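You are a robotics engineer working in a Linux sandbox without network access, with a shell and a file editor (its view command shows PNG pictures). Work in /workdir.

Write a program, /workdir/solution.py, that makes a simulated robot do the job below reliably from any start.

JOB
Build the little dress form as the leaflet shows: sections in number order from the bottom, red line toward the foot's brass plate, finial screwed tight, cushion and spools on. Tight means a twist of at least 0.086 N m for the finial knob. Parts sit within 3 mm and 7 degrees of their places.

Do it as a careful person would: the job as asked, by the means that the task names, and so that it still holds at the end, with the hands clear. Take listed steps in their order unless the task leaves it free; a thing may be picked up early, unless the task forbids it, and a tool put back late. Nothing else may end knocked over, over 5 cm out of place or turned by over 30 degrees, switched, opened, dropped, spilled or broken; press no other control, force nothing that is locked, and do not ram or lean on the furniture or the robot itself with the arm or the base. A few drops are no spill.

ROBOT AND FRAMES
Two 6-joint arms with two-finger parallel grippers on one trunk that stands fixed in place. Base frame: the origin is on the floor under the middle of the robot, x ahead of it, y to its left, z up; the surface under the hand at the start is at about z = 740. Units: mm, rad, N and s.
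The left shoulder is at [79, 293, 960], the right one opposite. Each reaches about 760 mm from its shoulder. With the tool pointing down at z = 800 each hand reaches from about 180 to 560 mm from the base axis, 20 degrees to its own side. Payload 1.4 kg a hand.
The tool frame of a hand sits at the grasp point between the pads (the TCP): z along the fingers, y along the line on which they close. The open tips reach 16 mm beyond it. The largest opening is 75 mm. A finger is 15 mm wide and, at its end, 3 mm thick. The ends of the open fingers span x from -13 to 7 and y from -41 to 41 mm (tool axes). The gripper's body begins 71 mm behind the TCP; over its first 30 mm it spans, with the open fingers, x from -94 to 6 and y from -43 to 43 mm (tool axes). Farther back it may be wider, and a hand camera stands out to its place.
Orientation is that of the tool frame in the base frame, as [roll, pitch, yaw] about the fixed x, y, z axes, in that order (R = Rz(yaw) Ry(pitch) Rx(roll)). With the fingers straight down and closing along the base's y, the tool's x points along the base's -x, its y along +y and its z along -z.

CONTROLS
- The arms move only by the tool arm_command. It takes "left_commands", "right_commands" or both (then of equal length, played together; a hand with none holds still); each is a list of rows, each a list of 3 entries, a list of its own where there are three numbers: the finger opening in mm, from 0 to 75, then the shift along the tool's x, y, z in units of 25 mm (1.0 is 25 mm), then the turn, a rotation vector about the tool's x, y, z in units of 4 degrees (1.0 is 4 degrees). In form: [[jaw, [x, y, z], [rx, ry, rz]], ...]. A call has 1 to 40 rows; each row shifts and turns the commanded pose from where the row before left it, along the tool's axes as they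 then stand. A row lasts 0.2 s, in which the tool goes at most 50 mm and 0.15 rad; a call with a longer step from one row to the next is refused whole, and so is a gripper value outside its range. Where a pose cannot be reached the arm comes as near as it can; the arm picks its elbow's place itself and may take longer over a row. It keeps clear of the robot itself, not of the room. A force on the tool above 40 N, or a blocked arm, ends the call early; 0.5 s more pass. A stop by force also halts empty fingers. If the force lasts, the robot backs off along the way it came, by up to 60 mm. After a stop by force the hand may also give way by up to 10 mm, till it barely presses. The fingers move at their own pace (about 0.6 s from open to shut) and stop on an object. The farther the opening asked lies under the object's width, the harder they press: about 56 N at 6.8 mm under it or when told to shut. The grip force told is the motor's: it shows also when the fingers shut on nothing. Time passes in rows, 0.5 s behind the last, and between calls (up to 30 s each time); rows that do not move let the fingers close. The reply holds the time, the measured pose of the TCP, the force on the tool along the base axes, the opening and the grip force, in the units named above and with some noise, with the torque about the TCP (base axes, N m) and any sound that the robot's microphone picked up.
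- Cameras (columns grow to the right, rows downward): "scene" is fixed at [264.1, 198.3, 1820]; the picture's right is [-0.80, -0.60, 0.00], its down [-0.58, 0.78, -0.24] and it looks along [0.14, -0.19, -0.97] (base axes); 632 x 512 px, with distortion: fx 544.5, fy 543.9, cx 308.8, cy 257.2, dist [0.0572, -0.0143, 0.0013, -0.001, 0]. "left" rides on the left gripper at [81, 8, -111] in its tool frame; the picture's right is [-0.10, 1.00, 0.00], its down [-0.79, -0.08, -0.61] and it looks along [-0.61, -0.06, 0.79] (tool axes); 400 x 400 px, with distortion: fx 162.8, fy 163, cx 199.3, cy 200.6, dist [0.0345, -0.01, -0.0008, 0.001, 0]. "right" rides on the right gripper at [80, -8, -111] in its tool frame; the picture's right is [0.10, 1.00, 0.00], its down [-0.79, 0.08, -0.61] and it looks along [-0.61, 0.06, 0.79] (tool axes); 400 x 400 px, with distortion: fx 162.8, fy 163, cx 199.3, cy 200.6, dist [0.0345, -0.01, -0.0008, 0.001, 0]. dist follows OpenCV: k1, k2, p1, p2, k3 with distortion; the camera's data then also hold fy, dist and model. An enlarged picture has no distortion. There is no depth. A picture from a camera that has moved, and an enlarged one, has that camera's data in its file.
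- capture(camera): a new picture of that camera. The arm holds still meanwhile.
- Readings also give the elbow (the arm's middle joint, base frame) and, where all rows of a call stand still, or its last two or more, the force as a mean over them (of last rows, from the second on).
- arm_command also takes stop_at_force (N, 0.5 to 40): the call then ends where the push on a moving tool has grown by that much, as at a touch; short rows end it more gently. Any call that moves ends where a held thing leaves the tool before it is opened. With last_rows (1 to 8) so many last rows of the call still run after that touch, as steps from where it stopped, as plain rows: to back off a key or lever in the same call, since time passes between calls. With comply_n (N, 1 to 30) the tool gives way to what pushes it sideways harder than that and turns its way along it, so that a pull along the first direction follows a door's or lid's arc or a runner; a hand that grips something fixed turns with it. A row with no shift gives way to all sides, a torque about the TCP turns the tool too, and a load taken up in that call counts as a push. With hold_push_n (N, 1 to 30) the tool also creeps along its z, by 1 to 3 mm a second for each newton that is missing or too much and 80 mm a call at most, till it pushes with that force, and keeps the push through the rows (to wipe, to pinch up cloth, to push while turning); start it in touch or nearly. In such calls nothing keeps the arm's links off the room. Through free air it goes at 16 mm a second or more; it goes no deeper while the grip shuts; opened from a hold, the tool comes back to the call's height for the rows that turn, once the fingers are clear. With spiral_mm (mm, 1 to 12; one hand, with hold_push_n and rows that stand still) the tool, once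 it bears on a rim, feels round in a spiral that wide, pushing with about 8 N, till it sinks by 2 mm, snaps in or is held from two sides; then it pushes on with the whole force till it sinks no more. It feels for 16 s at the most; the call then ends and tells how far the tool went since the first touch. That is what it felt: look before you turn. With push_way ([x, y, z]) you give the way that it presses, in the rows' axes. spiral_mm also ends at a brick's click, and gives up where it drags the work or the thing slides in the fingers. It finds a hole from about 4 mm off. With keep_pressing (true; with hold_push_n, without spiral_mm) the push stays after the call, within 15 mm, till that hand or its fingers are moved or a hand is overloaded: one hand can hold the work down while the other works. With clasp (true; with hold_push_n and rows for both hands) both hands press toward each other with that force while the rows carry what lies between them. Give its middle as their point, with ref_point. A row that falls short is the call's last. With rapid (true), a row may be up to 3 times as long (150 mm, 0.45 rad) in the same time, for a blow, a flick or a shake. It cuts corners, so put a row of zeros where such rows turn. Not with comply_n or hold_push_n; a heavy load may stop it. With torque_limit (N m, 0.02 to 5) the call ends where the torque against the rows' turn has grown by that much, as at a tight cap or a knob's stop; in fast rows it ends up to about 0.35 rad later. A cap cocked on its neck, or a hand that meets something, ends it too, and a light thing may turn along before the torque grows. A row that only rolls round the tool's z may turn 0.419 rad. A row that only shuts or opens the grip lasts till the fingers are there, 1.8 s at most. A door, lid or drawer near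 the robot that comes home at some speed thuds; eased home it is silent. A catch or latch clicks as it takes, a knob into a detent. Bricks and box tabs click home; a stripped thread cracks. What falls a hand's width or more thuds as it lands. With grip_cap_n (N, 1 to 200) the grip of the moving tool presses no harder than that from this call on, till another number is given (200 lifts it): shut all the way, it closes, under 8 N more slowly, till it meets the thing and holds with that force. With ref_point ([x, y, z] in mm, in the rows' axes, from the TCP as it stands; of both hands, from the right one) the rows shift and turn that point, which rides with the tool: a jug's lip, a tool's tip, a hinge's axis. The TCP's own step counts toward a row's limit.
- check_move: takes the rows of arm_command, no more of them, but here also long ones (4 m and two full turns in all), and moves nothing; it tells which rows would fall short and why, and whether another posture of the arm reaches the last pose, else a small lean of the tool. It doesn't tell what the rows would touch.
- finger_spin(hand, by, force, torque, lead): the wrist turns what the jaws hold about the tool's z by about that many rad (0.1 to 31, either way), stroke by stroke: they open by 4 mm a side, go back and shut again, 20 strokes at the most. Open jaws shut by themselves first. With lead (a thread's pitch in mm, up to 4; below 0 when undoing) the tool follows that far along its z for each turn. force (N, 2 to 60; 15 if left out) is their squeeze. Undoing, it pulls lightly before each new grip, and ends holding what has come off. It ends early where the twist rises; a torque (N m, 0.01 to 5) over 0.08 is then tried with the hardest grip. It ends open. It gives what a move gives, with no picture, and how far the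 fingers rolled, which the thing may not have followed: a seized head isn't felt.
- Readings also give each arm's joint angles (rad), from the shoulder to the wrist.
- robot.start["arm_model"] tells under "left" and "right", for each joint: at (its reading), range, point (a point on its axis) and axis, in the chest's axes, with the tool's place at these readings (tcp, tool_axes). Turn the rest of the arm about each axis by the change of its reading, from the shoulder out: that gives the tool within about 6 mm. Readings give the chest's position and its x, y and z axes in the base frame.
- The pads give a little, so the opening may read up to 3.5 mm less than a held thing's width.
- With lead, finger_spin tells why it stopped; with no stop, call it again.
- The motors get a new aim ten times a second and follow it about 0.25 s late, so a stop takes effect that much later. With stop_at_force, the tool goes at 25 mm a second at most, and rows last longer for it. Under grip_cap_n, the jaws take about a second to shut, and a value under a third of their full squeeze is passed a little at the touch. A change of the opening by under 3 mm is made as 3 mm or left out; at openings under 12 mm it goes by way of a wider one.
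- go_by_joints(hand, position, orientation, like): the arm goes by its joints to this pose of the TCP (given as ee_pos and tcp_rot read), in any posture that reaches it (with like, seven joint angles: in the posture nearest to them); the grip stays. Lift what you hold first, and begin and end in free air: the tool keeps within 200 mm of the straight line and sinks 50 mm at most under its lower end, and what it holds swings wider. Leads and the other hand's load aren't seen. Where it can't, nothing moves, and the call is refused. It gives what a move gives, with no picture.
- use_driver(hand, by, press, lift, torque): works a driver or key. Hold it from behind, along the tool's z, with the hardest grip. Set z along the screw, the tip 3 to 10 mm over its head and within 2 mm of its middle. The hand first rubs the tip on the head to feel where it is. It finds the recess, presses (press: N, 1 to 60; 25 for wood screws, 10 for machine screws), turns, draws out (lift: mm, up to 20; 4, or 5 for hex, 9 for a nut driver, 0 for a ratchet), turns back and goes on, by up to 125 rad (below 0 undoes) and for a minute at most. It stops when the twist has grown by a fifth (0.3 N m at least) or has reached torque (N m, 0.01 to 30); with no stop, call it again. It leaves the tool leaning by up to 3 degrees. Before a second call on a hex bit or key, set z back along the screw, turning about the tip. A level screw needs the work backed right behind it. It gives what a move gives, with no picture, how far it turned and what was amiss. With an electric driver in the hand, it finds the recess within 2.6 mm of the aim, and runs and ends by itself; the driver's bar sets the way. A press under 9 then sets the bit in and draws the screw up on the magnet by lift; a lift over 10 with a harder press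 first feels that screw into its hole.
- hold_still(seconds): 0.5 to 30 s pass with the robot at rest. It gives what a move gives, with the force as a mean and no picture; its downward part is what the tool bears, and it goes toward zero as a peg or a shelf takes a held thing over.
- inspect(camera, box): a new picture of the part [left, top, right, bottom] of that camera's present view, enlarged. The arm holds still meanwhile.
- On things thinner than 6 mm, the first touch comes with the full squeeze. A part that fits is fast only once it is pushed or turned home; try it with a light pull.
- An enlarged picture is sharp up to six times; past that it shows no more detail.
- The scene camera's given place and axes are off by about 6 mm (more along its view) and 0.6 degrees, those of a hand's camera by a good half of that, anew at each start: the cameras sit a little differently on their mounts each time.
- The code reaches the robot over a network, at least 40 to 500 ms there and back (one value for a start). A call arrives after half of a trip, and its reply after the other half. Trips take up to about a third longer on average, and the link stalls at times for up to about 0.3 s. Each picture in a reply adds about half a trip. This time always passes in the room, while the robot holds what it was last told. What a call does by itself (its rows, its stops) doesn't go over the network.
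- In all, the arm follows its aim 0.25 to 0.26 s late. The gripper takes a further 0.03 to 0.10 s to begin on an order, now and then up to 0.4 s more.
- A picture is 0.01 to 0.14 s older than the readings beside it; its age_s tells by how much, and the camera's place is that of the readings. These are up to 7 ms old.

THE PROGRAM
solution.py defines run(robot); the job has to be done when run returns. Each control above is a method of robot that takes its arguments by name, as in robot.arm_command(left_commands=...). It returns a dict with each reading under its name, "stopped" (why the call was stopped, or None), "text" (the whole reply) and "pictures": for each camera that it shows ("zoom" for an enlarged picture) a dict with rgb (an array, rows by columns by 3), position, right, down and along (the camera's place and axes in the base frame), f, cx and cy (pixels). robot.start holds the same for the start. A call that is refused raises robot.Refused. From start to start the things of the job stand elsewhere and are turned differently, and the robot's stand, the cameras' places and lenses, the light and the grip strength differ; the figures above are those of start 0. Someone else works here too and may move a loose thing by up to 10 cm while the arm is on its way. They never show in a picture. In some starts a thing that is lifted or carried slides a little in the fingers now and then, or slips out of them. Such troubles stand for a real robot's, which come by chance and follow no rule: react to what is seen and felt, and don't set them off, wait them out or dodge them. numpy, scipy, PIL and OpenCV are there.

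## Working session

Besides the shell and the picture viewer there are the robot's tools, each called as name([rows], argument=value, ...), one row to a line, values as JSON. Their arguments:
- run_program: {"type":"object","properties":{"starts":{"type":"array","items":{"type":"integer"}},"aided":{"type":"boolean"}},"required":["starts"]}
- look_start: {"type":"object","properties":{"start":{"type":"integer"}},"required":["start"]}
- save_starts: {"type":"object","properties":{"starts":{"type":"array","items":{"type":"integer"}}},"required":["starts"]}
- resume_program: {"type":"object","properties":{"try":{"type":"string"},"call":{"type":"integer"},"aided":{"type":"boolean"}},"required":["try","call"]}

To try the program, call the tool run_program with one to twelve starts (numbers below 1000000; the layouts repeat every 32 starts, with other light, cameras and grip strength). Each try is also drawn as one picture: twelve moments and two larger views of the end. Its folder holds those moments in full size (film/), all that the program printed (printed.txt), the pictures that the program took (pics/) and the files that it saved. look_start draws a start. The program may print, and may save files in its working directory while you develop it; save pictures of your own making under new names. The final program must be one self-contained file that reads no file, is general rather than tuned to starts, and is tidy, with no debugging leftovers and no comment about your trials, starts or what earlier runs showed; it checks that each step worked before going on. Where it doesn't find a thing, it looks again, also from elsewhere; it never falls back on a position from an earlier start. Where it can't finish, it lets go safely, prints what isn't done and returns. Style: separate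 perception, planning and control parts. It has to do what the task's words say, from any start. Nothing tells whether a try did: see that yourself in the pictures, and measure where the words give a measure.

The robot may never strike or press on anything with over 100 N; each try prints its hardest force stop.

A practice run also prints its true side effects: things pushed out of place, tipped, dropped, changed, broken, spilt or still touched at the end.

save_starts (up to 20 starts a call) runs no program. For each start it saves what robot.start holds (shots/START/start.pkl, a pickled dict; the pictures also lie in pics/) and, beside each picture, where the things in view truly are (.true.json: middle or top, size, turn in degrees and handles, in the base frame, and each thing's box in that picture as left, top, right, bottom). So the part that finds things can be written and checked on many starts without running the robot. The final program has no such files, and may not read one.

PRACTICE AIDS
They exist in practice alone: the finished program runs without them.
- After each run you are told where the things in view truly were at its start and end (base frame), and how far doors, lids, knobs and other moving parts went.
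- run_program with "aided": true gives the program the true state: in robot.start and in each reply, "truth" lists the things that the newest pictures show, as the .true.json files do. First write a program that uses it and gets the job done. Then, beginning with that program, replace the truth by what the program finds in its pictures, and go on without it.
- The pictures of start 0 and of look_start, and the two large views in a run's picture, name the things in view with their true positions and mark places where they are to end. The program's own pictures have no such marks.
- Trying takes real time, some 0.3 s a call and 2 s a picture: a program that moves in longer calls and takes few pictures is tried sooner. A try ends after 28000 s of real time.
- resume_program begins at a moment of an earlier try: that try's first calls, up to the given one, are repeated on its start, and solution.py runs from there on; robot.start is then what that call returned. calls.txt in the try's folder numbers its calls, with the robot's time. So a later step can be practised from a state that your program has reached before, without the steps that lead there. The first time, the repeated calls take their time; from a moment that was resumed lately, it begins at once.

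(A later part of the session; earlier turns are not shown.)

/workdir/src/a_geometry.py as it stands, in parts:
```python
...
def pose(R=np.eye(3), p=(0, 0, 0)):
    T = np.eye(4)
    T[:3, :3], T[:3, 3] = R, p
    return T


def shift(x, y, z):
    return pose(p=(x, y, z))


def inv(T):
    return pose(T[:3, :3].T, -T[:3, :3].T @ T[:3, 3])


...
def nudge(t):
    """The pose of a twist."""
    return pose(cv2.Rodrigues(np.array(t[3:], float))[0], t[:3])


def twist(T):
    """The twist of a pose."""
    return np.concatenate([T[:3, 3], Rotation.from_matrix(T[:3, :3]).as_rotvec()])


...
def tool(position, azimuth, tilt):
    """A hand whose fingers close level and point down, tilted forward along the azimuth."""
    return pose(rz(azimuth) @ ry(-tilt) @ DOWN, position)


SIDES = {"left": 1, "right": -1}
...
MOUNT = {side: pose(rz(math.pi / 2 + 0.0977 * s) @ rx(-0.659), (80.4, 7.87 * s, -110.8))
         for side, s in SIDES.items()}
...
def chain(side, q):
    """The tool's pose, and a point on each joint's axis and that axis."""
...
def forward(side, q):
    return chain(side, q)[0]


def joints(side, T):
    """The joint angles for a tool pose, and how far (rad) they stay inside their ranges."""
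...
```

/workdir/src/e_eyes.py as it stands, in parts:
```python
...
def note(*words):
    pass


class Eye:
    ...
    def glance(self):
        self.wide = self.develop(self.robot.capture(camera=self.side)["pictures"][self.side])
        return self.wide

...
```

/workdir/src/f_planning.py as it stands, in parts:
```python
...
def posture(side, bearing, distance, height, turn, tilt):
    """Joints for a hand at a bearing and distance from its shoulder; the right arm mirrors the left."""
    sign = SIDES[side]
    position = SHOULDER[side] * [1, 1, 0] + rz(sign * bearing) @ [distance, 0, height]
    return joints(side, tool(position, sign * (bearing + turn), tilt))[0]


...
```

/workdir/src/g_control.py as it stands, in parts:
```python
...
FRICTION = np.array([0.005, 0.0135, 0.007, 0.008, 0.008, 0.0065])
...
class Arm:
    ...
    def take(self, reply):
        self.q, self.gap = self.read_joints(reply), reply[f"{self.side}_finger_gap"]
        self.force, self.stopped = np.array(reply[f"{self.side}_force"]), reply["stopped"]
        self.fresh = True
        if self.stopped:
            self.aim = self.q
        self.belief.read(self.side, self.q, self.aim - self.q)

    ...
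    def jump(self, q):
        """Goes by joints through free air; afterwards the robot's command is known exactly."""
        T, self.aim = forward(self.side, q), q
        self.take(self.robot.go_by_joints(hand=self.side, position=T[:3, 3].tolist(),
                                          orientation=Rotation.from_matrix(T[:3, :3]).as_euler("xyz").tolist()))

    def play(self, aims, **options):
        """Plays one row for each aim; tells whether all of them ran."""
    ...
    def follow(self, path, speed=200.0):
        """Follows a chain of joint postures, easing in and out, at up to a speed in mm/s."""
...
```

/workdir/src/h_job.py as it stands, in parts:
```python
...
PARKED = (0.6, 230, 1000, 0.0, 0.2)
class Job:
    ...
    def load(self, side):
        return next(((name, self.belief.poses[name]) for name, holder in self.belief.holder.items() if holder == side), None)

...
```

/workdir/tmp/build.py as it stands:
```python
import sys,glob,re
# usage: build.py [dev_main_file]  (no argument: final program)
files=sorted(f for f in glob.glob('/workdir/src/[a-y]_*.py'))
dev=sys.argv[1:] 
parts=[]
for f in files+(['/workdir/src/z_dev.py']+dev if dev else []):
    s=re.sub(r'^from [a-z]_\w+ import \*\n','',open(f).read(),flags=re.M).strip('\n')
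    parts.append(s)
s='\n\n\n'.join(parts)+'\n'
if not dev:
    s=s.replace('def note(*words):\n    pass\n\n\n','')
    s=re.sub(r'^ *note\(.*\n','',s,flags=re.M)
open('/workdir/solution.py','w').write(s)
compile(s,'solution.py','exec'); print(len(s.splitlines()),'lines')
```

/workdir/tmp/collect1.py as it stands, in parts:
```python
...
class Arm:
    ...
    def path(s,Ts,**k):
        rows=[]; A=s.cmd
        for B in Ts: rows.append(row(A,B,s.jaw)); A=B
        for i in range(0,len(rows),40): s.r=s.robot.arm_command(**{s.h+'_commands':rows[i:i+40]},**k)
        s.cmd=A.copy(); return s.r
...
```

run_program(starts=[0,4], aided=true)

```text
start 0: the program ran to its end; ended at 119 s after 98 calls; force stops 0; side effects: form seat is still touched; picture: runs/011_start0/film.png
truly, at the start (base frame, mm): iron foot middle [544.0, 72.0, 763.0], turned -90.0 degrees; pin cushion ring middle [523.0, 288.0, 750.0], turned -89.0 degrees; turned pole middle [451.0, 446.0, 786.0], turned 109.0 degrees; hem board middle [398.0, 20.0, 753.0], turned -178.0 degrees; hem section middle [514.0, -302.0, 754.0], turned -16.0 degrees; hip section middle [393.0, 153.0, 754.0], turned -154.0 degrees; seat section middle [400.0, -126.0, 755.0], turned -91.0 degrees; belly section middle [528.0, 429.0, 754.0], turned 45.0 degrees; waist section middle [370.0, -339.0, 754.0], turned 126.0 degrees; rib section middle [411.0, 285.0, 754.0], turned -62.0 degrees; bust section middle [666.0, -321.0, 754.0], turned 105.0 degrees; shoulder section middle [494.0, -173.0, 763.0], turned 70.0 degrees; neck piece middle [331.0, -183.0, 749.0], turned -70.0 degrees; short thread spool middle [404.0, -207.0, 756.0], turned -54.0 degrees; short thread spool middle [632.0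, -236.0, 756.0], turned -86.0 degrees; finial knob middle [635.0, -25.0, 754.0], turned -107.0 degrees
truly, at the end (base frame, mm): iron foot middle [544.0, 72.0, 763.0], turned -90.0 degrees; pin cushion ring middle [523.0, 288.0, 750.0], turned -89.0 degrees; turned pole middle [451.0, 446.0, 786.0], turned 109.0 degrees; hem board middle [358.0, 394.0, 753.0], turned 178.0 degrees; hem section middle [514.0, -302.0, 754.0], turned -16.0 degrees; hip section middle [393.0, 153.0, 754.0], turned -154.0 degrees; seat section middle [396.0, -118.0, 775.0], turned -74.0 degrees; belly section middle [528.0, 429.0, 754.0], turned 45.0 degrees; waist section middle [370.0, -339.0, 754.0], turned 126.0 degrees; rib section middle [411.0, 285.0, 754.0], turned -62.0 degrees; bust section middle [666.0, -321.0, 754.0], turned 105.0 degrees; shoulder section middle [494.0, -173.0, 763.0], turned 70.0 degrees; neck piece middle [331.0, -183.0, 749.0], turned -70.0 degrees; short thread spool middle [404.0, -207.0, 756.0], turned -54.0 degrees; short thread spool middle [632.0, -236.0, 756.0], turned -86.0 degrees; finial knob middle [635.0, -25.0, 754.0], turned -107.0 degrees
Traceback (most recent call last):
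  File "solution.py", line 1643, in run
    dev_main(job, r)
    ~~~~~~~~^^^^^^^^
  File "solution.py", line 1685, in dev_main
    run_steps(job, r, steps)
    ~~~~~~~~~^^^^^^^^^^^^^^^
  File "solution.py", line 1674, in run_steps
    note('=====', tag); fn()
                        ~~^^
  File "solution.py", line 1546, in place_foot
    self.stage(name, [])
    ~~~~~~~~~~^^^^^^^^^^
  File "solution.py", line 1540, in stage
    self.pick(move)
    ~~~~~~~~~^^^^^^
  File "solution.py", line 1471, in pick
    raise Setback(f"the {name} isn't in the hand")
<run_path>.Setback: the section 3 isn't in the hand

start 4: the program ran to its end; ended at 117 s after 103 calls; force stops 0; side effects: none; picture: runs/011_start4/film.png
truly, at the start (base frame, mm): iron foot middle [496.0, -53.0, 763.0], turned -90.0 degrees; pin cushion ring middle [607.0, 116.0, 750.0], turned 28.0 degrees; turned pole middle [281.0, 185.0, 786.0], turned 132.0 degrees; hem board middle [360.0, -90.0, 753.0], turned 150.0 degrees; hem section middle [318.0, -449.0, 754.0], turned -45.0 degrees; hip section middle [272.0, 112.0, 754.0], turned -10.0 degrees; seat section middle [341.0, -322.0, 755.0], turned 10.0 degrees; belly section middle [426.0, 251.0, 754.0], turned -43.0 degrees; waist section middle [263.0, -53.0, 754.0], turned -100.0 degrees; rib section middle [311.0, 263.0, 754.0], turned -80.0 degrees; bust section middle [451.0, -262.0, 754.0], turned -125.0 degrees; shoulder section middle [497.0, 105.0, 763.0], turned -40.0 degrees; neck piece middle [631.0, -250.0, 749.0], turned 51.0 degrees; short thread spool middle [438.0, -373.0, 756.0], turned -44.0 degrees; short thread spool middle [569.0, -437.0, 756.0], turned 176.0 degrees; finial knob middle [330.0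, -237.0, 754.0], turned -110.0 degrees
truly, at the end (base frame, mm): iron foot middle [496.0, -53.0, 763.0], turned -90.0 degrees; pin cushion ring middle [607.0, 116.0, 750.0], turned 28.0 degrees; turned pole middle [281.0, 185.0, 786.0], turned 132.0 degrees; hem board middle [442.0, 377.0, 753.0], turned -168.0 degrees; hem section middle [318.0, -449.0, 754.0], turned -45.0 degrees; hip section middle [272.0, 112.0, 754.0], turned -10.0 degrees; seat section middle [341.0, -322.0, 755.0], turned 10.0 degrees; belly section middle [426.0, 251.0, 754.0], turned -43.0 degrees; waist section middle [263.0, -53.0, 754.0], turned -100.0 degrees; rib section middle [311.0, 263.0, 754.0], turned -80.0 degrees; bust section middle [451.0, -262.0, 754.0], turned -125.0 degrees; shoulder section middle [497.0, 105.0, 763.0], turned -40.0 degrees; neck piece middle [631.0, -250.0, 749.0], turned 51.0 degrees; short thread spool middle [438.0, -373.0, 756.0], turned -44.0 degrees; short thread spool middle [569.0, -437.0, 756.0], turned 176.0 degrees; finial knob middle [330.0, -237.0, 754.0], turned -110.0 degrees
Traceback (most recent call last):
  File "solution.py", line 1643, in run
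    dev_main(job, r)
    ~~~~~~~~^^^^^^^^
  File "solution.py", line 1685, in dev_main
    run_steps(job, r, steps)
    ~~~~~~~~~^^^^^^^^^^^^^^^
  File "solution.py", line 1674, in run_steps
    note('=====', tag); fn()
                        ~~^^
  File "solution.py", line 1546, in place_foot
    self.stage(name, [])
    ~~~~~~~~~~^^^^^^^^^^
  File "solution.py", line 1540, in stage
    self.pick(move)
    ~~~~~~~~~^^^^^^
  File "solution.py", line 1471, in pick
    raise Setback(f"the {name} isn't in the hand")
<run_path>.Setback: the section 2 isn't in the hand
```

```bash
cd /workdir; for s in 0 4; do sed -n '/COMPARE/,$p' runs/011_start$s/log.txt | cut -c1-200 | head -50; done
```

```text
[c68 p50 t67] COMPARE gauge [3.4 0.9 8. ] worst 0.8 mm yaw 0.8 [] 
[c68 p50 t67] ===== foot 
[c68 p50 t67] plan hem board False left 6.45 
[c70 p51 t76] measure hem board q=0.96 n=378 px=0.27 True 3.10  chi=4
[c71 p51 t78] settle [ 2.  -0.9  2.5] 
[c72 p51 t79] settle [ 3.1 -3.4  4.1] 
[c73 p51 t80] settle [-2.2  3.7 -1.4] 
[c74 p51 t82] settle [-2.1  1.3 -1.2] 
[c75 p51 t83] settle [2.9 0.5 1.9] 
[c76 p51 t84] settle [ 1.6 -1.1  2. ] 
[c77 p51 t85] gripped hem board gap 62.00 width 65.93 force [ 0.  -0.9  0.4] moved [ 1.3 -0.8  1.6] 
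[c79 p52 t87] measure hem board q=0.92 n=355 px=0.22 True 3.96  chi=1
[c79 p52 t87] lifted hem board gap 62.00 force [ 1.3 -2.1 -1.5] True slid [ 0.7  0.3  0.1 -0.1  0.   1.5] 
[c81 p52 t95] settle [ 1.7 -0.   0.3] 
[c82 p52 t96] settle [ 1.7  1.  -0.3] 
[c85 p53 t100] measure hem board q=0.98 n=386 px=0.24 True 6.29  chi=0
[c85 p53 t100] plan section 3 False right 5.71 
[c89 p54 t107] measure section 3 q=0.96 n=384 px=0.26 True 3.11  chi=2
[c90 p54 t110] settle [ 2.9 -0.3  4. ] 
[c91 p54 t111] settle [ 2.6 -0.4  3.4] 
[c92 p54 t112] settle [-0.8 -2.  -0.4] 
[c93 p54 t113] settle [0.9 0.8 2.2] 
[c94 p54 t114] settle [0.5 2.  1.6] 
[c95 p54 t116] settle [0.5 1.  0.4] 
[c96 p54 t117] gripped section 3 gap 52.50 width 61.86 force [-0.2 -0.7 -1. ] moved [-2.2  2.  -3.8] 
[c98 p55 t118] measure section 3 q=0.29 n=106 px=0.21 False 3.86  chi=2
[c98 p55 t118] lifted section 3 gap 52.50 force [ 0.9  0.  -1.1] False slid [0. 0. 0. 0. 0. 0.] 
[c98 p55 t118] CRASH Traceback (most recent call last):
  File "solution.py", line 1643, in run
    dev_main(job, r)
    ~~~~~~~~^^^^^^^^
  File "solution.py", line 1685, in dev_main
    run_steps(job, r, steps)
    ~~~~~~~~~^^^^^^^^^^^^^^^
  File "solution.py", line 1674, in run_steps
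    note('=====', tag); fn()
                        ~~^^
  File "solution.py", line 1546, in place_foot
    self.stage(name, [])
    ~~~~~~~~~~^^^^^^^^^^
  File "solution.py", line 1540, in stage
    self.pick(move)
    ~~~~~~~~~^^^^^^
  File "solution.py", line 1471, in pick
    raise Setback(f"the {name} isn't in the hand")
<run_path>.Setback: the section 3 isn't in the hand
 
[c98 p55 t118] cpu 15.46 
[c72 p54 t56] COMPARE gauge [0.1 1.5 0.7] worst 1.3 mm yaw 0.5 [] 
[c72 p54 t56] ===== foot 
[c72 p54 t56] plan hem board False left 3.95 
[c74 p55 t64] measure hem board q=0.95 n=376 px=0.26 True 3.27  chi=2
[c75 p55 t66] settle [ 0.5 -0.4  2.4] 
[c76 p55 t66] settle [1.6 0.1 1.1] 
[c77 p55 t68] settle [-0.9 -1.2  0.6] 
[c78 p55 t69] settle [ 0.7  0.8 -1.1] 
[c79 p55 t70] settle [-1.9  0.1 -1.5] 
[c80 p55 t71] gripped hem board gap 54.70 width 56.00 force [ 0.4 -1.3 -0.6] moved [-1.6 -0.4 -0.8] 
[c82 p56 t72] measure hem board q=0.87 n=329 px=0.20 True 3.96  chi=1
[c82 p56 t72] lifted hem board gap 54.70 force [ 0.8 -0.2 -0.9] True slid [-0.5 -0.1  1.4 -0.2 -0.   0.1] 
[c84 p56 t80] settle [0.1 1.4 0.4] 
[c85 p56 t81] settle [ 0.4  0.2 -1.5] 
[c86 p56 t82] settle [-0.3  1.2 -1.6] 
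[c87 p56 t83] settle [-0.2  0.7 -1.6] 
[c90 p57 t86] measure hem board q=0.96 n=379 px=0.24 True 7.11  chi=2
[c90 p57 t86] plan section 2 False right 7.62 
[c94 p58 t95] measure section 2 q=0.96 n=385 px=0.28 True 3.39  chi=3
[c95 p58 t96] settle [-30.6  27.6 -57.5] 
[c96 p58 t99] settle [-33.9  34.2 -57.9] 
[c97 p58 t102] settle [-38.9  39.6 -68. ] 
[c98 p58 t105] settle [-40.7  40.1 -68.5] 
[c99 p58 t108] settle [-38.3  40.1 -68.4] 
[c100 p58 t112] settle [-38.5  40.4 -67.7] 
[c101 p58 t114] gripped section 2 gap 0.00 width 67.22 force [-0.6 -0.5 -0.3] moved [-38.6  40.2 -66.5] 
[c103 p59 t117] measure section 2 q=0.09 n=36 px=0.28 False 4.00  chi=3
[c103 p59 t117] lifted section 2 gap 0.00 force [1.4 0.1 0.5] False slid [0. 0. 0. 0. 0. 0.] 
[c103 p59 t117] CRASH Traceback (most recent call last):
  File "solution.py", line 1643, in run
    dev_main(job, r)
    ~~~~~~~~^^^^^^^^
  File "solution.py", line 1685, in dev_main
    run_steps(job, r, steps)
    ~~~~~~~~~^^^^^^^^^^^^^^^
  File "solution.py", line 1674, in run_steps
    note('=====', tag); fn()
                        ~~^^
  File "solution.py", line 1546, in place_foot
    self.stage(name, [])
    ~~~~~~~~~~^^^^^^^^^^
  File "solution.py", line 1540, in stage
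    self.pick(move)
    ~~~~~~~~~^^^^^^
  File "solution.py", line 1471, in pick
    raise Setback(f"the {name} isn't in the hand")
<run_path>.Setback: the section 2 isn't in the hand
 
[c103 p59 t117] cpu 16.75 
```

View /workdir/runs/011_start0/film.png

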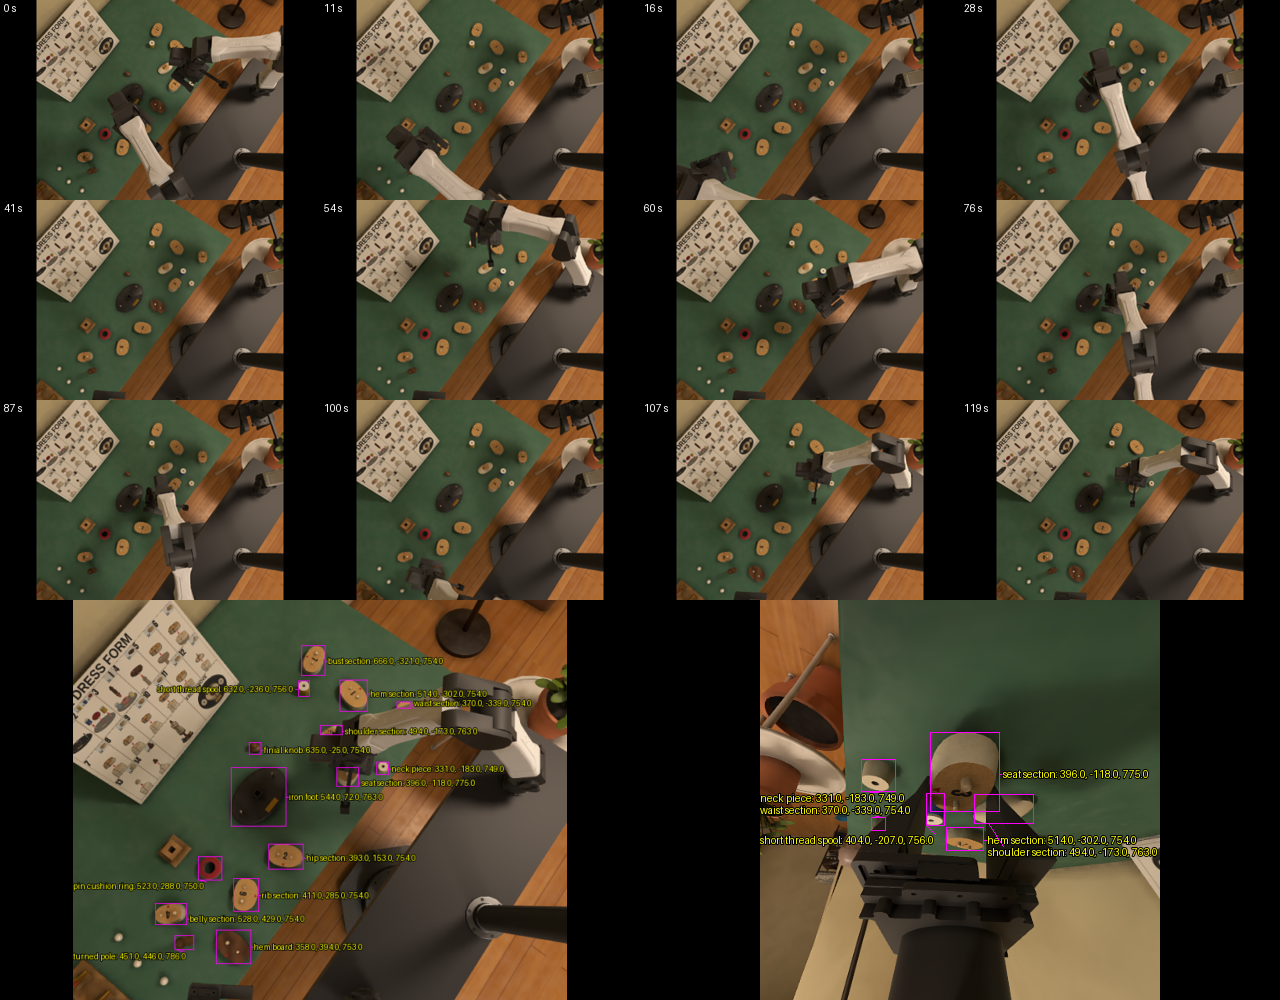

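```bash
cd /workdir; python3 - <<'E'
import pickle,numpy as np
np.set_printoptions(precision=3,suppress=True,linewidth=200)
L=pickle.load(open('runs/011_start4/log.pkl','rb'))
for i in range(90,98):
    n,k,r=L[i]
    print(i,n,{a:(len(b) if isinstance(b,list) else b) for a,b in k.items()}, r.get('right_ee_pos'), r.get('right_joint angles'))
    if i in(93,95): print(r['text'][:1500])
E
```

```text
90 inspect {'camera': 'left', 'box': 4} None None
91 arm_command {'left_commands': 9} [252.5, -431.4, 998.4] [-0.6, -0.168, 0.0, 1.888, 1.215, 1.566, -0.009]
92 go_by_joints {'hand': 'left', 'position': 3, 'orientation': 3} [252.5, -431.4, 998.4] [-0.6, -0.168, 0.0, 1.888, 1.215, 1.566, -0.009]
93 arm_command {'right_commands': 18} [299.3, 76.0, 828.4] [1.126, 0.569, 0.0, 1.763, 0.405, 2.073, 0.726]
time: 95.3
left_ee_pos: [249.9, 429.9, 999.3]
left_tcp_rot: [3.14, 0.201, -2.546]
left_force: [0.6, -0.8, -0.9]
left_torque: [0.05, 0.02, -0.01]
left_finger_gap: 68.8
left_grasp_force: 0.0
left_joint angles: [-0.6, -0.175, 0.0, 1.892, 1.223, 1.571, -0.003]
left_elbow: [38.9, 285.9, 1220.0]
right_ee_pos: [299.3, 76.0, 828.4]
right_tcp_rot: [-3.054, 0.628, -2.819]
right_force: [0.2, 1.1, 0.0]
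right_torque: [-0.01, -0.03, 0.0]
right_finger_gap: 75.0
right_grasp_force: 0.1
right_joint angles: [1.126, 0.569, 0.0, 1.763, 0.405, 2.073, 0.726]
right_elbow: [130.0, -153.1, 1181.9]
right hand out of reach, approached as far as the arm can: row 17 (row 17: the arm would meet the robot's body; short by 18.0 mm and 0.035 rad)
right joints allow a turn about the tool's z of: [0.0, -2.443]
chest position: [0.0, 0.2, 960.0]
chest axes: [[1.0, 0.0, 0.0], [0.0, 1.0, 0.0], [0.0, 0.0, 1.0]]
94 inspect {'camera': 'right', 'box': 4} None None
95 arm_command {'right_commands': 9} [302.2, 75.9, 828.3] [1.121, 0.571, 0.0, 1.763, 0.398, 2.073, 0.726]
time: 96.3
left_ee_pos: [249.9, 429.8, 999.3]
left_tcp_rot: [3.14, 0.201, -2.546]
left_force: [0.1, 0.0, 0.8]
left_torque: [0.03, -0.03, 0.02]
left_finger_gap: 68.8
left_grasp_force: 0.1
left_joint angles: [-0.599, -0.175, 0.0, 1.892, 1.223, 1.571, -0.003]
left_elbow: [38.9, 285.9, 1220.0]
right_ee_pos: [302.2, 75.9, 828.3]
right_tcp_rot: [-3.058, 0.632, -2.826]
right_force: [0.4, -1.5, 0.9]
right_torque: [0.01, 0.03, -0.01]
right_finger_gap: 75.0
right_grasp_force: 0.0
right_joint angles: [1.121, 0.571, 0.0, 1.763, 0.398, 2.073, 0.726]
right_elbow: [131.0, -152.9, 1181.9]
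right hand out of reach, approached as far as the arm can: row 2 (row 2: the arm would meet the robot's body; short by 8.0 mm and 0.017 rad)
right joints allow a turn about the tool's z of: [0.0, -2.793]
chest position: [0.0, 0.2, 960.0]
chest axes: [[1.0, 0.0, 0.0], [0.0, 1.0, 0.0], [0.0, 0.0, 1.0]]
96 arm_command {'right_commands': 11} [305.2, 69.5, 829.0] [1.108, 0.569, 0.0, 1.759, 0.422, 2.072, 0.721]
97 arm_command {'right_commands': 12} [310.0, 64.2, 827.0] [1.093, 0.567, 0.0, 1.772, 0.41, 2.072, 0.716]
```

View /workdir/runs/011_start4/film.png

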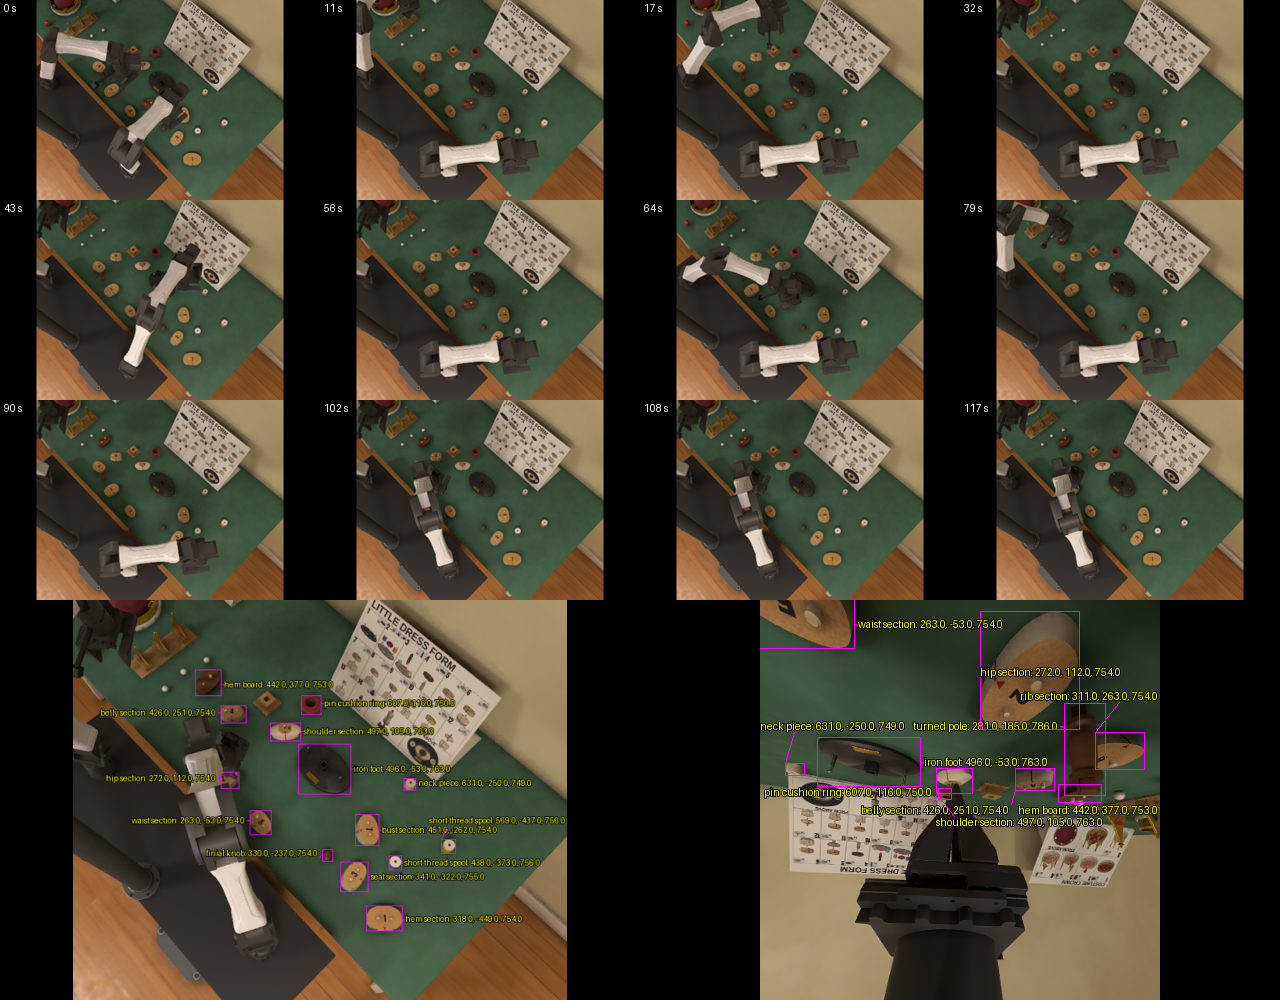

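```bash
cd /workdir; cat > tmp/replay_aims.py <<'E'
import sys,pickle,numpy as np
sys.path.insert(0,'src')
from a_geometry import *
def rj(r,side):
    q = np.delete(r[f"{side}_joint angles"], 2) - np.array([0, 0, 1, 1, 1, 0]) * math.pi / 2
    return q * [-1, 1, 1, 1, -1, -1] if side == "left" else q
def series(f):
    L=pickle.load(open(f,'rb')); C={}; out=[]
    for i,(n,k,r) in enumerate(L):
        if n=='go_by_joints':
            s=k['hand']; C[s]=pose(Rotation.from_euler('xyz',k['orientation']).as_matrix(),k['position'])
            out.append((i,s,joints(s,C[s])[0],rj(r,s),0,r))
        if n=='arm_command':
            for s in SIDES:
                if s+'_commands' in k and s in C:
                    for row in k[s+'_commands']: C[s]=C[s]@nudge(np.r_[np.array(row[1])*25,np.array(row[2])*math.radians(4)])
                    out.append((i,s,joints(s,C[s])[0],rj(r,s),len(k[s+'_commands']),r))
    return out
if __name__=='__main__':
    np.set_printoptions(precision=0,suppress=True,linewidth=200,formatter={'float':'{:5.0f}'.format})
    last={}
    for i,s,a,q,n,r in series(sys.argv[1]):
        if s in last and i>=int(sys.argv[2]) and i<=int(sys.argv[3]): print(i,s[0],'%2d'%n,'daim',(a-last[s][0])*1e3,'dq',(q-last[s][1])*1e3,'lag',(a-q)*1e3)
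        last[s]=(a,q)
E
python3 tmp/replay_aims.py runs/011_start0/log.pkl 68 100;python3 tmp/replay_aims.py runs/011_start4/log.pkl 72 90
```

```text
68 r 19 daim [-1357  -521   358   252   281   752] dq [-1356  -506   372   218   267   737] lag [    0   -10    -3    19     7    12]
69 l 18 daim [-1351   863  -347  -450  -364 -1261] dq [-1342   836  -333  -448  -367 -1269] lag [   -6    17    -6     7    -8    -4]
71 l  6 daim [   -6    94    58  -145    -8    -5] dq [   -7    91    63  -147     0    -1] lag [   -5    20   -11     9   -16    -9]
72 l  2 daim [   -2     3   -16    15    -9    -3] dq [   -2     5    -2    11   -12    -7] lag [   -5    17   -26    14   -13    -5]
73 l  3 daim [    0    23     3   -50    22    13] dq [   -2    26   -17   -30     5     0] lag [   -3    14    -5    -6     4     9]
74 l  2 daim [    9   -28    23     0    -0     6] dq [    6    -2     3     2     0     7] lag [    0   -11    14    -8     4     7]
75 l  2 daim [   -5    -2     9    -3     0   -13] dq [   -6     0    14    -4     0    -2] lag [    1   -13    10    -6     4    -4]
76 l  2 daim [    8    -2   -20    14    -0    -2] dq [    6     0     0     0     0     0] lag [    3   -16   -10     7     4    -6]
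77 l  3 daim [    0     0     0     0     0     0] dq [    0     0    -2     2     0    -2] lag [    3   -16    -8     5     4    -4]
78 l  4 daim [    2   -53   -25    73     0    10] dq [    1   -47   -27    77     0     4] lag [    4   -21    -6     2     4     2]
80 l 31 daim [ 1051  -424   806  -596   314  1138] dq [ 1053  -452   799  -592   309  1136] lag [    2     6     1    -2     9     5]
81 l  3 daim [   -9    72    19   -90     3    -0] dq [   -2    67    17   -82     9     2] lag [   -5    11     3   -10     3     3]
82 l  2 daim [   -5    21     4   -28   -15    -9] dq [   -5    17     6   -24    -5    -2] lag [   -5    15     1   -14    -7    -5]
83 l  3 daim [    0     0     0     0     0     0] dq [    0     0     0    -4    -2     0] lag [   -5    15     1   -10    -5    -5]
84 l  6 daim [   -0  -179   -56   219    -0    -0] dq [    0  -147   -48   203     0     0] lag [   -5   -17    -6     6    -5    -5]
86 l  7 daim [  312  -397  -464  1045    64   132] dq [  305  -410  -453  1043    50   124] lag [    2    -4   -18     8     8     3]
87 l  0 daim [   -4    10     5    -6    -6    -5] dq [   -3     2    -4     0    -3    -2] lag [    1     4    -8     2     5     0]
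88 r 12 daim [ 1143   796  -228  -282   422  1662] dq [ 1134   766  -208  -264   419  1667] lag [    9    20   -23     1    10     7]
90 r  6 daim [   13   104    69  -150     6     8] dq [   18   112    44  -145     5    12] lag [    4    12     2    -4    11     3]
91 r  3 daim [  -13   -31   -10    11     0   -12] dq [   -6    -2    -2     2     2    -4] lag [   -3   -17    -6     5     9    -5]
92 r  3 daim [   -6    46    19   -47   -17    -1] dq [   -3    23     0   -33    -4    -1] lag [   -6     5    13    -9    -4    -5]
93 r  2 daim [   -4   -19     8    -4     0    -0] dq [   -5    -2    14   -11    -2    -2] lag [   -4   -11     8    -2    -2    -3]
94 r  2 daim [   10    -3   -18    15    10    10] dq [    3     0    -3     6     2     2] lag [    2   -14    -8     7     6     5]
95 r  2 daim [    6    -3    -3     2     2     1] dq [    4     0    -6     8     0     1] lag [    4   -17    -5     1     8     5]
96 r  3 daim [    0     0     0     0     0     0] dq [    0   -10    -1     2    11     0] lag [    4    -7    -4    -1    -3     5]
97 r  3 daim [    2   -50   -19    74   -14     0] dq [    1   -35   -18    65   -11     2] lag [    5   -22    -5     8    -6     3]
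72 r 19 daim [-1357  -521   358   252   281   752] dq [-1356  -508   368   222   273   738] lag [   -5   -10     6    14     5     9]
73 l 18 daim [-1546   935  -484  -646  -128  -378] dq [-1540   901  -442  -648  -122  -386] lag [   -5    21   -31     7   -11    -4]
75 l  6 daim [   -5    89    75  -141    -9    -6] dq [   -7    94    42  -134   -10    -5] lag [   -4    16     2    -0   -10    -5]
76 l  2 daim [    0    20    10   -34    18    -0] dq [   -1    21     9   -30     5    -1] lag [   -3    15     2    -4     3    -4]
77 l  3 daim [    9   -26   -10    11   -10    10] dq [    7    -2    -2     2    -2     1] lag [   -1    -9    -6     5    -6     5]
78 l  2 daim [   -6     0    -1    -0    -2     2] dq [   -6     0    -8     9    -1     2] lag [   -1    -9     0    -4    -6     6]
79 l  2 daim [    7    -0    12   -12    -0    -0] dq [    6     0     0    -4     0     2] lag [   -0    -9    12   -12    -6     4]
80 l  3 daim [    0     0     0     0     0     0] dq [    0     0     3    -2     0     0] lag [   -0    -9     9   -10    -6     4]
81 l  4 daim [   -6   -50   -32    82     0    -9] dq [   -4   -36   -12    68     0     0] lag [   -2   -23   -11     4    -6    -6]
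83 l 27 daim [ 1151  -300   607  -306   134   395] dq [ 1147  -332   593  -296   123   387] lag [    2     9     3    -5     5     3]
84 l  3 daim [   10    56    18   -73    14    11] dq [    3    56    14   -68     6     5] lag [    8     8     7   -10    13     9]
85 l  2 daim [    6    16     6   -23     7     4] dq [    7     9     5   -16    10     6] lag [    8    15     8   -17    10     7]
86 l  2 daim [  -12     5     1    -7   -19   -14] dq [   -5     0     0    -2    -2    -4] lag [    0    20     9   -23    -7    -2]
87 l  2 daim [    5     5     1    -3    -3     8] dq [    2     0     0     0    -3     2] lag [    3    24    10   -25    -7     4]
88 l  3 daim [    0     0     0     0     0     0] dq [    1    -2     0     2     3     0] lag [    2    26    10   -27   -10     4]
89 l  7 daim [   -0  -153   -61   196    -0    -0] dq [   -1  -106   -41   159    -8     0] lag [    3   -21   -10     9    -2     4]
```

```bash
cd /workdir; cat > tmp/main_probe.py <<'E'
import re
def dev_main(job, r):
    for side, arm in job.arms.items(): arm.jump(posture(side, *PARKED))
    side = 'right'; arm = job.arms[side]
    def probe(tag, A, d, n=38):
        T0 = forward(side, arm.aim)
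        H = shift(0, 0, 0) @ A
        Ts = [T0, H] + [shift(*(np.array(d) * (k + 1))) @ A for k in range(n)]
        st = [twist(inv(a) @ b) for a, b in zip(Ts, Ts[1:])]
        rows = [[75., (s[:3] / 25).tolist(), (s[3:] / math.radians(4)).tolist()] for s in st]
        try: t = r.check_move(right_commands=rows)['text']
        except Exception as e: t = 'ERR ' + str(e)
        m = re.search(r'row (\d+)', t)
        if m:
            k = int(m.group(1)); T = Ts[k]; q = joints(side, T)[0]; P = chain(side, q)[1]
            note(tag, 'row', k, 'tcp', T[:3, 3], 'cam', (T @ MOUNT[side])[:3, 3], 'elbow', P[2], 'wrist', P[3], 'knuckle', P[4], 'q1 %.2f' % q[0], t[:260].replace('\n', ' '))
        else: note(tag, 'free', t[:200].replace('\n', ' '))
    for y in (-400, -300, -200, -100, 0, 100):
        for z in (770, 830, 880, 930, 980, 1030):
            probe('cam y%d z%d' % (y, z), tool((370, y, z), 0.0, 0.6), (-4, 0, 0))
    for y in (-200, 0):
        for z in (770, 830, 900, 960):
            probe('side y%d z%d' % (y, z), tool((300, y, z), 1.57, 0.1), (-5, 0, 0))
    for x in (200, 250, 300):
        probe('cross x%d' % x, tool((x, -50, 1000), 1.57, 0.2), (0, 6, 0))
    for y in (-150, 0):
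        probe('down y%d' % y, tool((130, y, 1020), 1.57, 0.0), (0, 0, -5))
E
python3 tmp/build.py tmp/main_probe.py
```

```text
1705 lines
```

run_program(starts=[4], aided=true)

```text
start 4: the program ran to its end; ended at 6 s after 51 calls; force stops 0; side effects: none; picture: runs/012_start4/film.png
truly, at the start (base frame, mm): iron foot middle [496.0, -53.0, 763.0], turned -90.0 degrees; pin cushion ring middle [607.0, 116.0, 750.0], turned 28.0 degrees; turned pole middle [281.0, 185.0, 786.0], turned 132.0 degrees; hem board middle [360.0, -90.0, 753.0], turned 150.0 degrees; hem section middle [318.0, -449.0, 754.0], turned -45.0 degrees; hip section middle [272.0, 112.0, 754.0], turned -10.0 degrees; seat section middle [341.0, -322.0, 755.0], turned 10.0 degrees; belly section middle [426.0, 251.0, 754.0], turned -43.0 degrees; waist section middle [263.0, -53.0, 754.0], turned -100.0 degrees; rib section middle [311.0, 263.0, 754.0], turned -80.0 degrees; bust section middle [451.0, -262.0, 754.0], turned -125.0 degrees; shoulder section middle [497.0, 105.0, 763.0], turned -40.0 degrees; neck piece middle [631.0, -250.0, 749.0], turned 51.0 degrees; short thread spool middle [438.0, -373.0, 756.0], turned -44.0 degrees; short thread spool middle [569.0, -437.0, 756.0], turned 176.0 degrees; finial knob middle [330.0, -237.0, 754.0], turned -110.0 degrees
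truly, at the end (base frame, mm): iron foot middle [496.0, -53.0, 763.0], turned -90.0 degrees; pin cushion ring middle [607.0, 116.0, 750.0], turned 28.0 degrees; turned pole middle [281.0, 185.0, 786.0], turned 132.0 degrees; hem board middle [360.0, -90.0, 753.0], turned 150.0 degrees; hem section middle [318.0, -449.0, 754.0], turned -45.0 degrees; hip section middle [272.0, 112.0, 754.0], turned -10.0 degrees; seat section middle [341.0, -322.0, 755.0], turned 10.0 degrees; belly section middle [426.0, 251.0, 754.0], turned -43.0 degrees; waist section middle [263.0, -53.0, 754.0], turned -100.0 degrees; rib section middle [311.0, 263.0, 754.0], turned -80.0 degrees; bust section middle [451.0, -262.0, 754.0], turned -125.0 degrees; shoulder section middle [497.0, 105.0, 763.0], turned -40.0 degrees; neck piece middle [631.0, -250.0, 749.0], turned 51.0 degrees; short thread spool middle [438.0, -373.0, 756.0], turned -44.0 degrees; short thread spool middle [569.0, -437.0, 756.0], turned 176.0 degrees; finial knob middle [330.0, -237.0, 754.0], turned -110.0 degrees
```

```bash
cd /workdir; head -3 runs/012_start4/log.txt; cut -c12-175 runs/012_start4/log.txt | sed 's/elbow.*wrist/wrist/; s/\. */ /g'
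```

```text
[c3 p0 t3] cam y-400 z770 row 15 tcp [ 314. -400.  770.] cam [ 185.1 -407.9  816. ] elbow [ 119.6 -330.4 1219.8] wrist [ 222.1 -382.5  995.3] knuckle [ 256.4 -400.   932.1] q1 -0.47 right hand would fall short: row 15, 16, 17, 18, 19, 20, 21, 22, 23, 24, 25, 26, 27, 28, 29, 30, 31, 32, 33, 34, 35, 36, 37, 38, 39 (row 15: the arm would meet the robot's body; short by 4.0 mm and 0.0 rad; no clear posture reaches the last pose from here; it  
[c4 p0 t3] cam y-400 z830 row 37 tcp [ 226. -400.  830.] cam [  97.1 -407.9  876. ] elbow [ -10.9 -234.6 1196.9] wrist [ 144.  -377.5 1058.2] knuckle [ 168.4 -400.   992.1] q1 -0.75 right hand would fall short: row 37, 38, 39 (row 37: the arm would meet the robot's body; short by 5.0 mm and 0.0 rad; no clear posture reaches the last pose from here; it does with the tool turned by [-0.157, 0.192, -0.105] rad about the base axes) 
[c5 p0 t3] cam y-400 z880 free every row is in reach 
cam y-400 z770 row 15 tcp [ 314 -400 770 ] cam [ 185 1 -407 9  816 ] wrist [ 222 1 -382 5  995 3] knuckle [ 256 4 -400 932 1] q1
cam y-400 z830 row 37 tcp [ 226 -400 830 ] cam [  97 1 -407 9  876 ] wrist [ 144 -377 5 1058 2] knuckle [ 168 4 -400 992 1] q1
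cam y-400 z880 free every row is in reach 
cam y-400 z930 free every row is in reach 
cam y-400 z980 free every row is in reach 
cam y-400 z1030 free every row is in reach 
cam y-300 z770 row 15 tcp [ 314 -300 770 ] cam [ 185 1 -307 9  816 ] wrist [ 214 6 -300 993 2] knuckle [ 256 4 -300 932 1] q1
 cam y-300 z830 row 31 tcp [ 250 -300 830 ] cam [ 121 1 -307 9  876 ] wrist [ 150 6 -300 1053 2] knuckle [ 192 4 -300 992 1] q
 cam y-300 z880 row 26 tcp [ 270 -300 880 ] cam [ 141 1 -307 9  926 ] wrist [ 170 6 -300 1103 2] knuckle [ 212 4 -300 1042 1] q
 cam y-300 z930 row 25 tcp [ 274 -300 930 ] cam [ 145 1 -307 9  976 ] wrist [ 174 6 -300 1153 2] knuckle [ 216 4 -300 1092 1] q
 cam y-300 z980 row 37 tcp [ 226 -300 980 ] cam [  97 1 -307 9 1026 ] wrist [ 126 6 -300 1203 2] knuckle [ 168 4 -300 1142 1] q
 cam y-300 z1030 free every row is in reach 
 cam y-200 z770 row 15 tcp [ 314 -200 770 ] cam [ 185 1 -207 9  816 ] wrist [ 222 1 -217 5  995 3] knuckle [ 256 4 -200 932 1] q
 cam y-200 z830 row 32 tcp [ 246 -200 830 ] cam [ 117 1 -207 9  876 ] wrist [ 160 7 -221 6 1057 2] knuckle [ 188 4 -200 992 1] q
 cam y-200 z880 free every row is in reach 
 cam y-200 z930 free every row is in reach 
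 cam y-200 z980 free every row is in reach 
 cam y-200 z1030 free every row is in reach 
 cam y-100 z770 row 15 tcp [ 314 -100 770 ] cam [ 185 1 -107 9  816 ] wrist [ 234 -122 8  998 8] knuckle [ 256 4 -100 932 1] q
 cam y-100 z830 free every row is in reach 
 cam y-100 z880 free every row is in reach 
 cam y-100 z930 free every row is in reach 
 cam y-100 z980 free every row is in reach 
 cam y-100 z1030 free every row is in reach 
 cam y0 z770 row 15 tcp [314 0 770 ] cam [185 1  -7 9 816 ] wrist [ 242 2  -21 7 1001 4] knuckle [256 4   0 932 1] q1 0 99 right
 cam y0 z830 free every row is in reach 
 cam y0 z880 free every row is in reach 
 cam y0 z930 free every row is in reach 
 cam y0 z980 free every row is in reach 
 cam y0 z1030 free every row is in reach 
 cam y100 z770 row 15 tcp [314 100 770 ] cam [185 1  92 1 816 ] wrist [ 247 80 8 1002 9] knuckle [256 4 100 932 1] q1 1 11 rig
 cam y100 z830 free every row is in reach 
 cam y100 z880 free every row is in reach 
 cam y100 z930 free every row is in reach 
 cam y100 z980 free every row is in reach 
 cam y100 z1030 row 1 tcp [ 370 100 1030 ] cam [ 241 1   92 1 1076 ] wrist [ 295 8   73 7 1257 6] knuckle [ 309 3   95 1 1188 ] q1
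 side y-200 z770 row 17 tcp [ 220 -200 770 ] cam [ 227 8 -291 1  872 2] wrist [ 216 4 -175 7 1013 7] knuckle [ 220 -172 8  939 9] 
 side y-200 z830 row 19 tcp [ 210 -200 830 ] cam [ 217 8 -291 1  932 2] wrist [ 206 4 -175 9 1073 7] knuckle [ 210 -172 8  999 9] 
 side y-200 z900 row 37 tcp [ 120 -200 900 ] cam [ 127 8 -291 1 1002 2] wrist [ 117 2 -178 9 1143 6] knuckle [ 120 -172 8 1069 9] 
 side y-200 z960 free every row is in reach 
 side y0 z770 row 17 tcp [220 0 770 ] cam [227 8 -91 1 872 2] wrist [ 217 1   21 2 1013 6] knuckle [220 27 2 939 9] q1 1 12 righ
 side y0 z830 row 19 tcp [210 0 830 ] cam [217 8 -91 1 932 2] wrist [ 207 2   21 1 1073 6] knuckle [210 27 2 999 9] q1 1 14 righ
 side y0 z900 free every row is in reach 
 side y0 z960 free every row is in reach 
 cross x200 row 31 tcp [ 200 130 1000 ] cam [ 207 8   29 2 1092 6] wrist [ 195 8  126 7 1244 4] knuckle [ 200 140 1 1171 7] q1 1 
 cross x250 row 27 tcp [ 250 106 1000 ] cam [ 257 8    5 2 1092 6] wrist [ 244 4  103 9 1244 5] knuckle [ 250 116 1 1171 7] q1 1 
 cross x300 row 22 tcp [ 300 76 1000 ] cam [ 307 8  -24 8 1092 6] wrist [ 293 4   75 4 1244 7] knuckle [ 300 86 1 1171 7] q1 1 
 down y-150 row 31 tcp [ 130 -150 870 ] cam [ 137 8 -230 4  980 8] wrist [ 130 -106 1110 3] knuckle [ 130 -106 1036 3] q1 1 
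 down y0 row 31 tcp [130 0 870 ] cam [137 8 -80 4 980 8] wrist [ 130 44 1110 3] knuckle [ 130 44 1036 3] q1 1 37 right 
 cpu 0 16 
```

```bash
cd /workdir; cat > tmp/main_probe.py <<'E'
def dev_main(job, r):
    for side, arm in job.arms.items(): arm.jump(posture(side, *PARKED))
    side = 'right'; arm = job.arms[side]; eye = job.eyes[side]; data = []
    q0 = joints(side, tool((345, 0, 930), 0.0, 0.4))[0]
    def rec(tag):
        qj = arm.q.copy(); eye.glance(); data.append((tag, arm.aim.copy(), qj, arm.q.copy(), r.t))
    arm.follow([q0]); rec('go')
    for k in range(2): arm.take(r.hold_still(seconds=1.5)); rec('hold')
    for v in list(range(0, 40, 3)) + list(range(40, -40, -3)) + list(range(-40, 20, 3)):
        arm.play([q0 + v * 1e-3]); rec('stair')
    rng = np.random.default_rng(0)
    for k in range(12):
        c = q0 + rng.normal(size=6) * 0.01
        rows = []
        for i, a in enumerate(np.linspace(2.2, 0.5, 9)): rows += [c + a * FRICTION * (-1) ** i * np.array([1, 1, -1.5, 1, 1, 1])] * 2
        arm.play(rows + [c]); rec('dither')
    for k in range(12):
        c = q0 + rng.normal(size=6) * 0.01
        rows = []
        for i, a in enumerate(np.linspace(3.0, 0.6, 19)): rows += [c + a * FRICTION * (-1) ** i * np.array([1, 1, -1.5, 1, 1, 1])]
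        arm.play(rows + [c]); rec('fast')
    pickle.dump((q0, data), open('fric.pkl', 'wb'))
E
python3 tmp/build.py tmp/main_probe.py
```

```text
1700 lines
```

run_program(starts=[4,1], aided=true)

```text
start 4: the program ran to its end; ended at 172 s after 178 calls; force stops 0; side effects: none; picture: runs/013_start4/film.png
truly, at the start (base frame, mm): iron foot middle [496.0, -53.0, 763.0], turned -90.0 degrees; pin cushion ring middle [607.0, 116.0, 750.0], turned 28.0 degrees; turned pole middle [281.0, 185.0, 786.0], turned 132.0 degrees; hem board middle [360.0, -90.0, 753.0], turned 150.0 degrees; hem section middle [318.0, -449.0, 754.0], turned -45.0 degrees; hip section middle [272.0, 112.0, 754.0], turned -10.0 degrees; seat section middle [341.0, -322.0, 755.0], turned 10.0 degrees; belly section middle [426.0, 251.0, 754.0], turned -43.0 degrees; waist section middle [263.0, -53.0, 754.0], turned -100.0 degrees; rib section middle [311.0, 263.0, 754.0], turned -80.0 degrees; bust section middle [451.0, -262.0, 754.0], turned -125.0 degrees; shoulder section middle [497.0, 105.0, 763.0], turned -40.0 degrees; neck piece middle [631.0, -250.0, 749.0], turned 51.0 degrees; short thread spool middle [438.0, -373.0, 756.0], turned -44.0 degrees; short thread spool middle [569.0, -437.0, 756.0], turned 176.0 degrees; finial knob middle [330.0, -237.0, 754.0], turned -110.0 degrees
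truly, at the end (base frame, mm): iron foot middle [496.0, -53.0, 763.0], turned -90.0 degrees; pin cushion ring middle [607.0, 116.0, 750.0], turned 28.0 degrees; turned pole middle [281.0, 185.0, 786.0], turned 132.0 degrees; hem board middle [360.0, -90.0, 753.0], turned 150.0 degrees; hem section middle [318.0, -449.0, 754.0], turned -45.0 degrees; hip section middle [272.0, 112.0, 754.0], turned -10.0 degrees; seat section middle [341.0, -322.0, 755.0], turned 10.0 degrees; belly section middle [426.0, 251.0, 754.0], turned -43.0 degrees; waist section middle [263.0, -53.0, 754.0], turned -100.0 degrees; rib section middle [311.0, 263.0, 754.0], turned -80.0 degrees; bust section middle [451.0, -262.0, 754.0], turned -125.0 degrees; shoulder section middle [497.0, 105.0, 763.0], turned -40.0 degrees; neck piece middle [631.0, -250.0, 749.0], turned 51.0 degrees; short thread spool middle [438.0, -373.0, 756.0], turned -44.0 degrees; short thread spool middle [569.0, -437.0, 756.0], turned 176.0 degrees; finial knob middle [330.0, -237.0, 754.0], turned -110.0 degrees

start 1: the program ran to its end; ended at 208 s after 178 calls; force stops 0; side effects: none; picture: runs/013_start1/film.png
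truly, at the start (base frame, mm): iron foot middle [609.0, -149.0, 763.0], turned -173.0 degrees; pin cushion ring middle [666.0, 395.0, 750.0], turned -152.0 degrees; turned pole middle [309.0, 117.0, 786.0], turned 61.0 degrees; hem board middle [391.0, 45.0, 753.0], turned 49.0 degrees; hem section middle [485.0, -311.0, 754.0], turned -156.0 degrees; hip section middle [384.0, 262.0, 754.0], turned 8.0 degrees; seat section middle [308.0, -133.0, 754.0], turned 125.0 degrees; belly section middle [589.0, 114.0, 754.0], turned -83.0 degrees; waist section middle [305.0, -264.0, 754.0], turned 180.0 degrees; rib section middle [365.0, 391.0, 754.0], turned 29.0 degrees; bust section middle [427.0, -146.0, 754.0], turned -118.0 degrees; shoulder section middle [551.0, 8.0, 763.0], turned -107.0 degrees; neck piece middle [580.0, 242.0, 749.0], turned 171.0 degrees; short thread spool middle [718.0, -345.0, 756.0], turned -53.0 degrees; short thread spool middle [351.0, -348.0, 756.0], turned -46.0 degrees; finial knob middle [397.0, -51.0, 754.0], turned 73.0 degrees
truly, at the end (base frame, mm): iron foot middle [609.0, -149.0, 763.0], turned -173.0 degrees; pin cushion ring middle [666.0, 395.0, 750.0], turned -152.0 degrees; turned pole middle [309.0, 117.0, 786.0], turned 61.0 degrees; hem board middle [391.0, 45.0, 753.0], turned 49.0 degrees; hem section middle [485.0, -311.0, 754.0], turned -156.0 degrees; hip section middle [384.0, 262.0, 754.0], turned 8.0 degrees; seat section middle [308.0, -133.0, 754.0], turned 125.0 degrees; belly section middle [589.0, 114.0, 754.0], turned -83.0 degrees; waist section middle [305.0, -264.0, 754.0], turned 180.0 degrees; rib section middle [365.0, 391.0, 754.0], turned 29.0 degrees; bust section middle [427.0, -146.0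, 754.0], turned -118.0 degrees; shoulder section middle [551.0, 8.0, 763.0], turned -107.0 degrees; neck piece middle [580.0, 242.0, 749.0], turned 171.0 degrees; short thread spool middle [718.0, -345.0, 756.0], turned -53.0 degrees; short thread spool middle [351.0, -348.0, 756.0], turned -46.0 degrees; finial knob middle [397.0, -51.0, 754.0], turned 73.0 degrees
```

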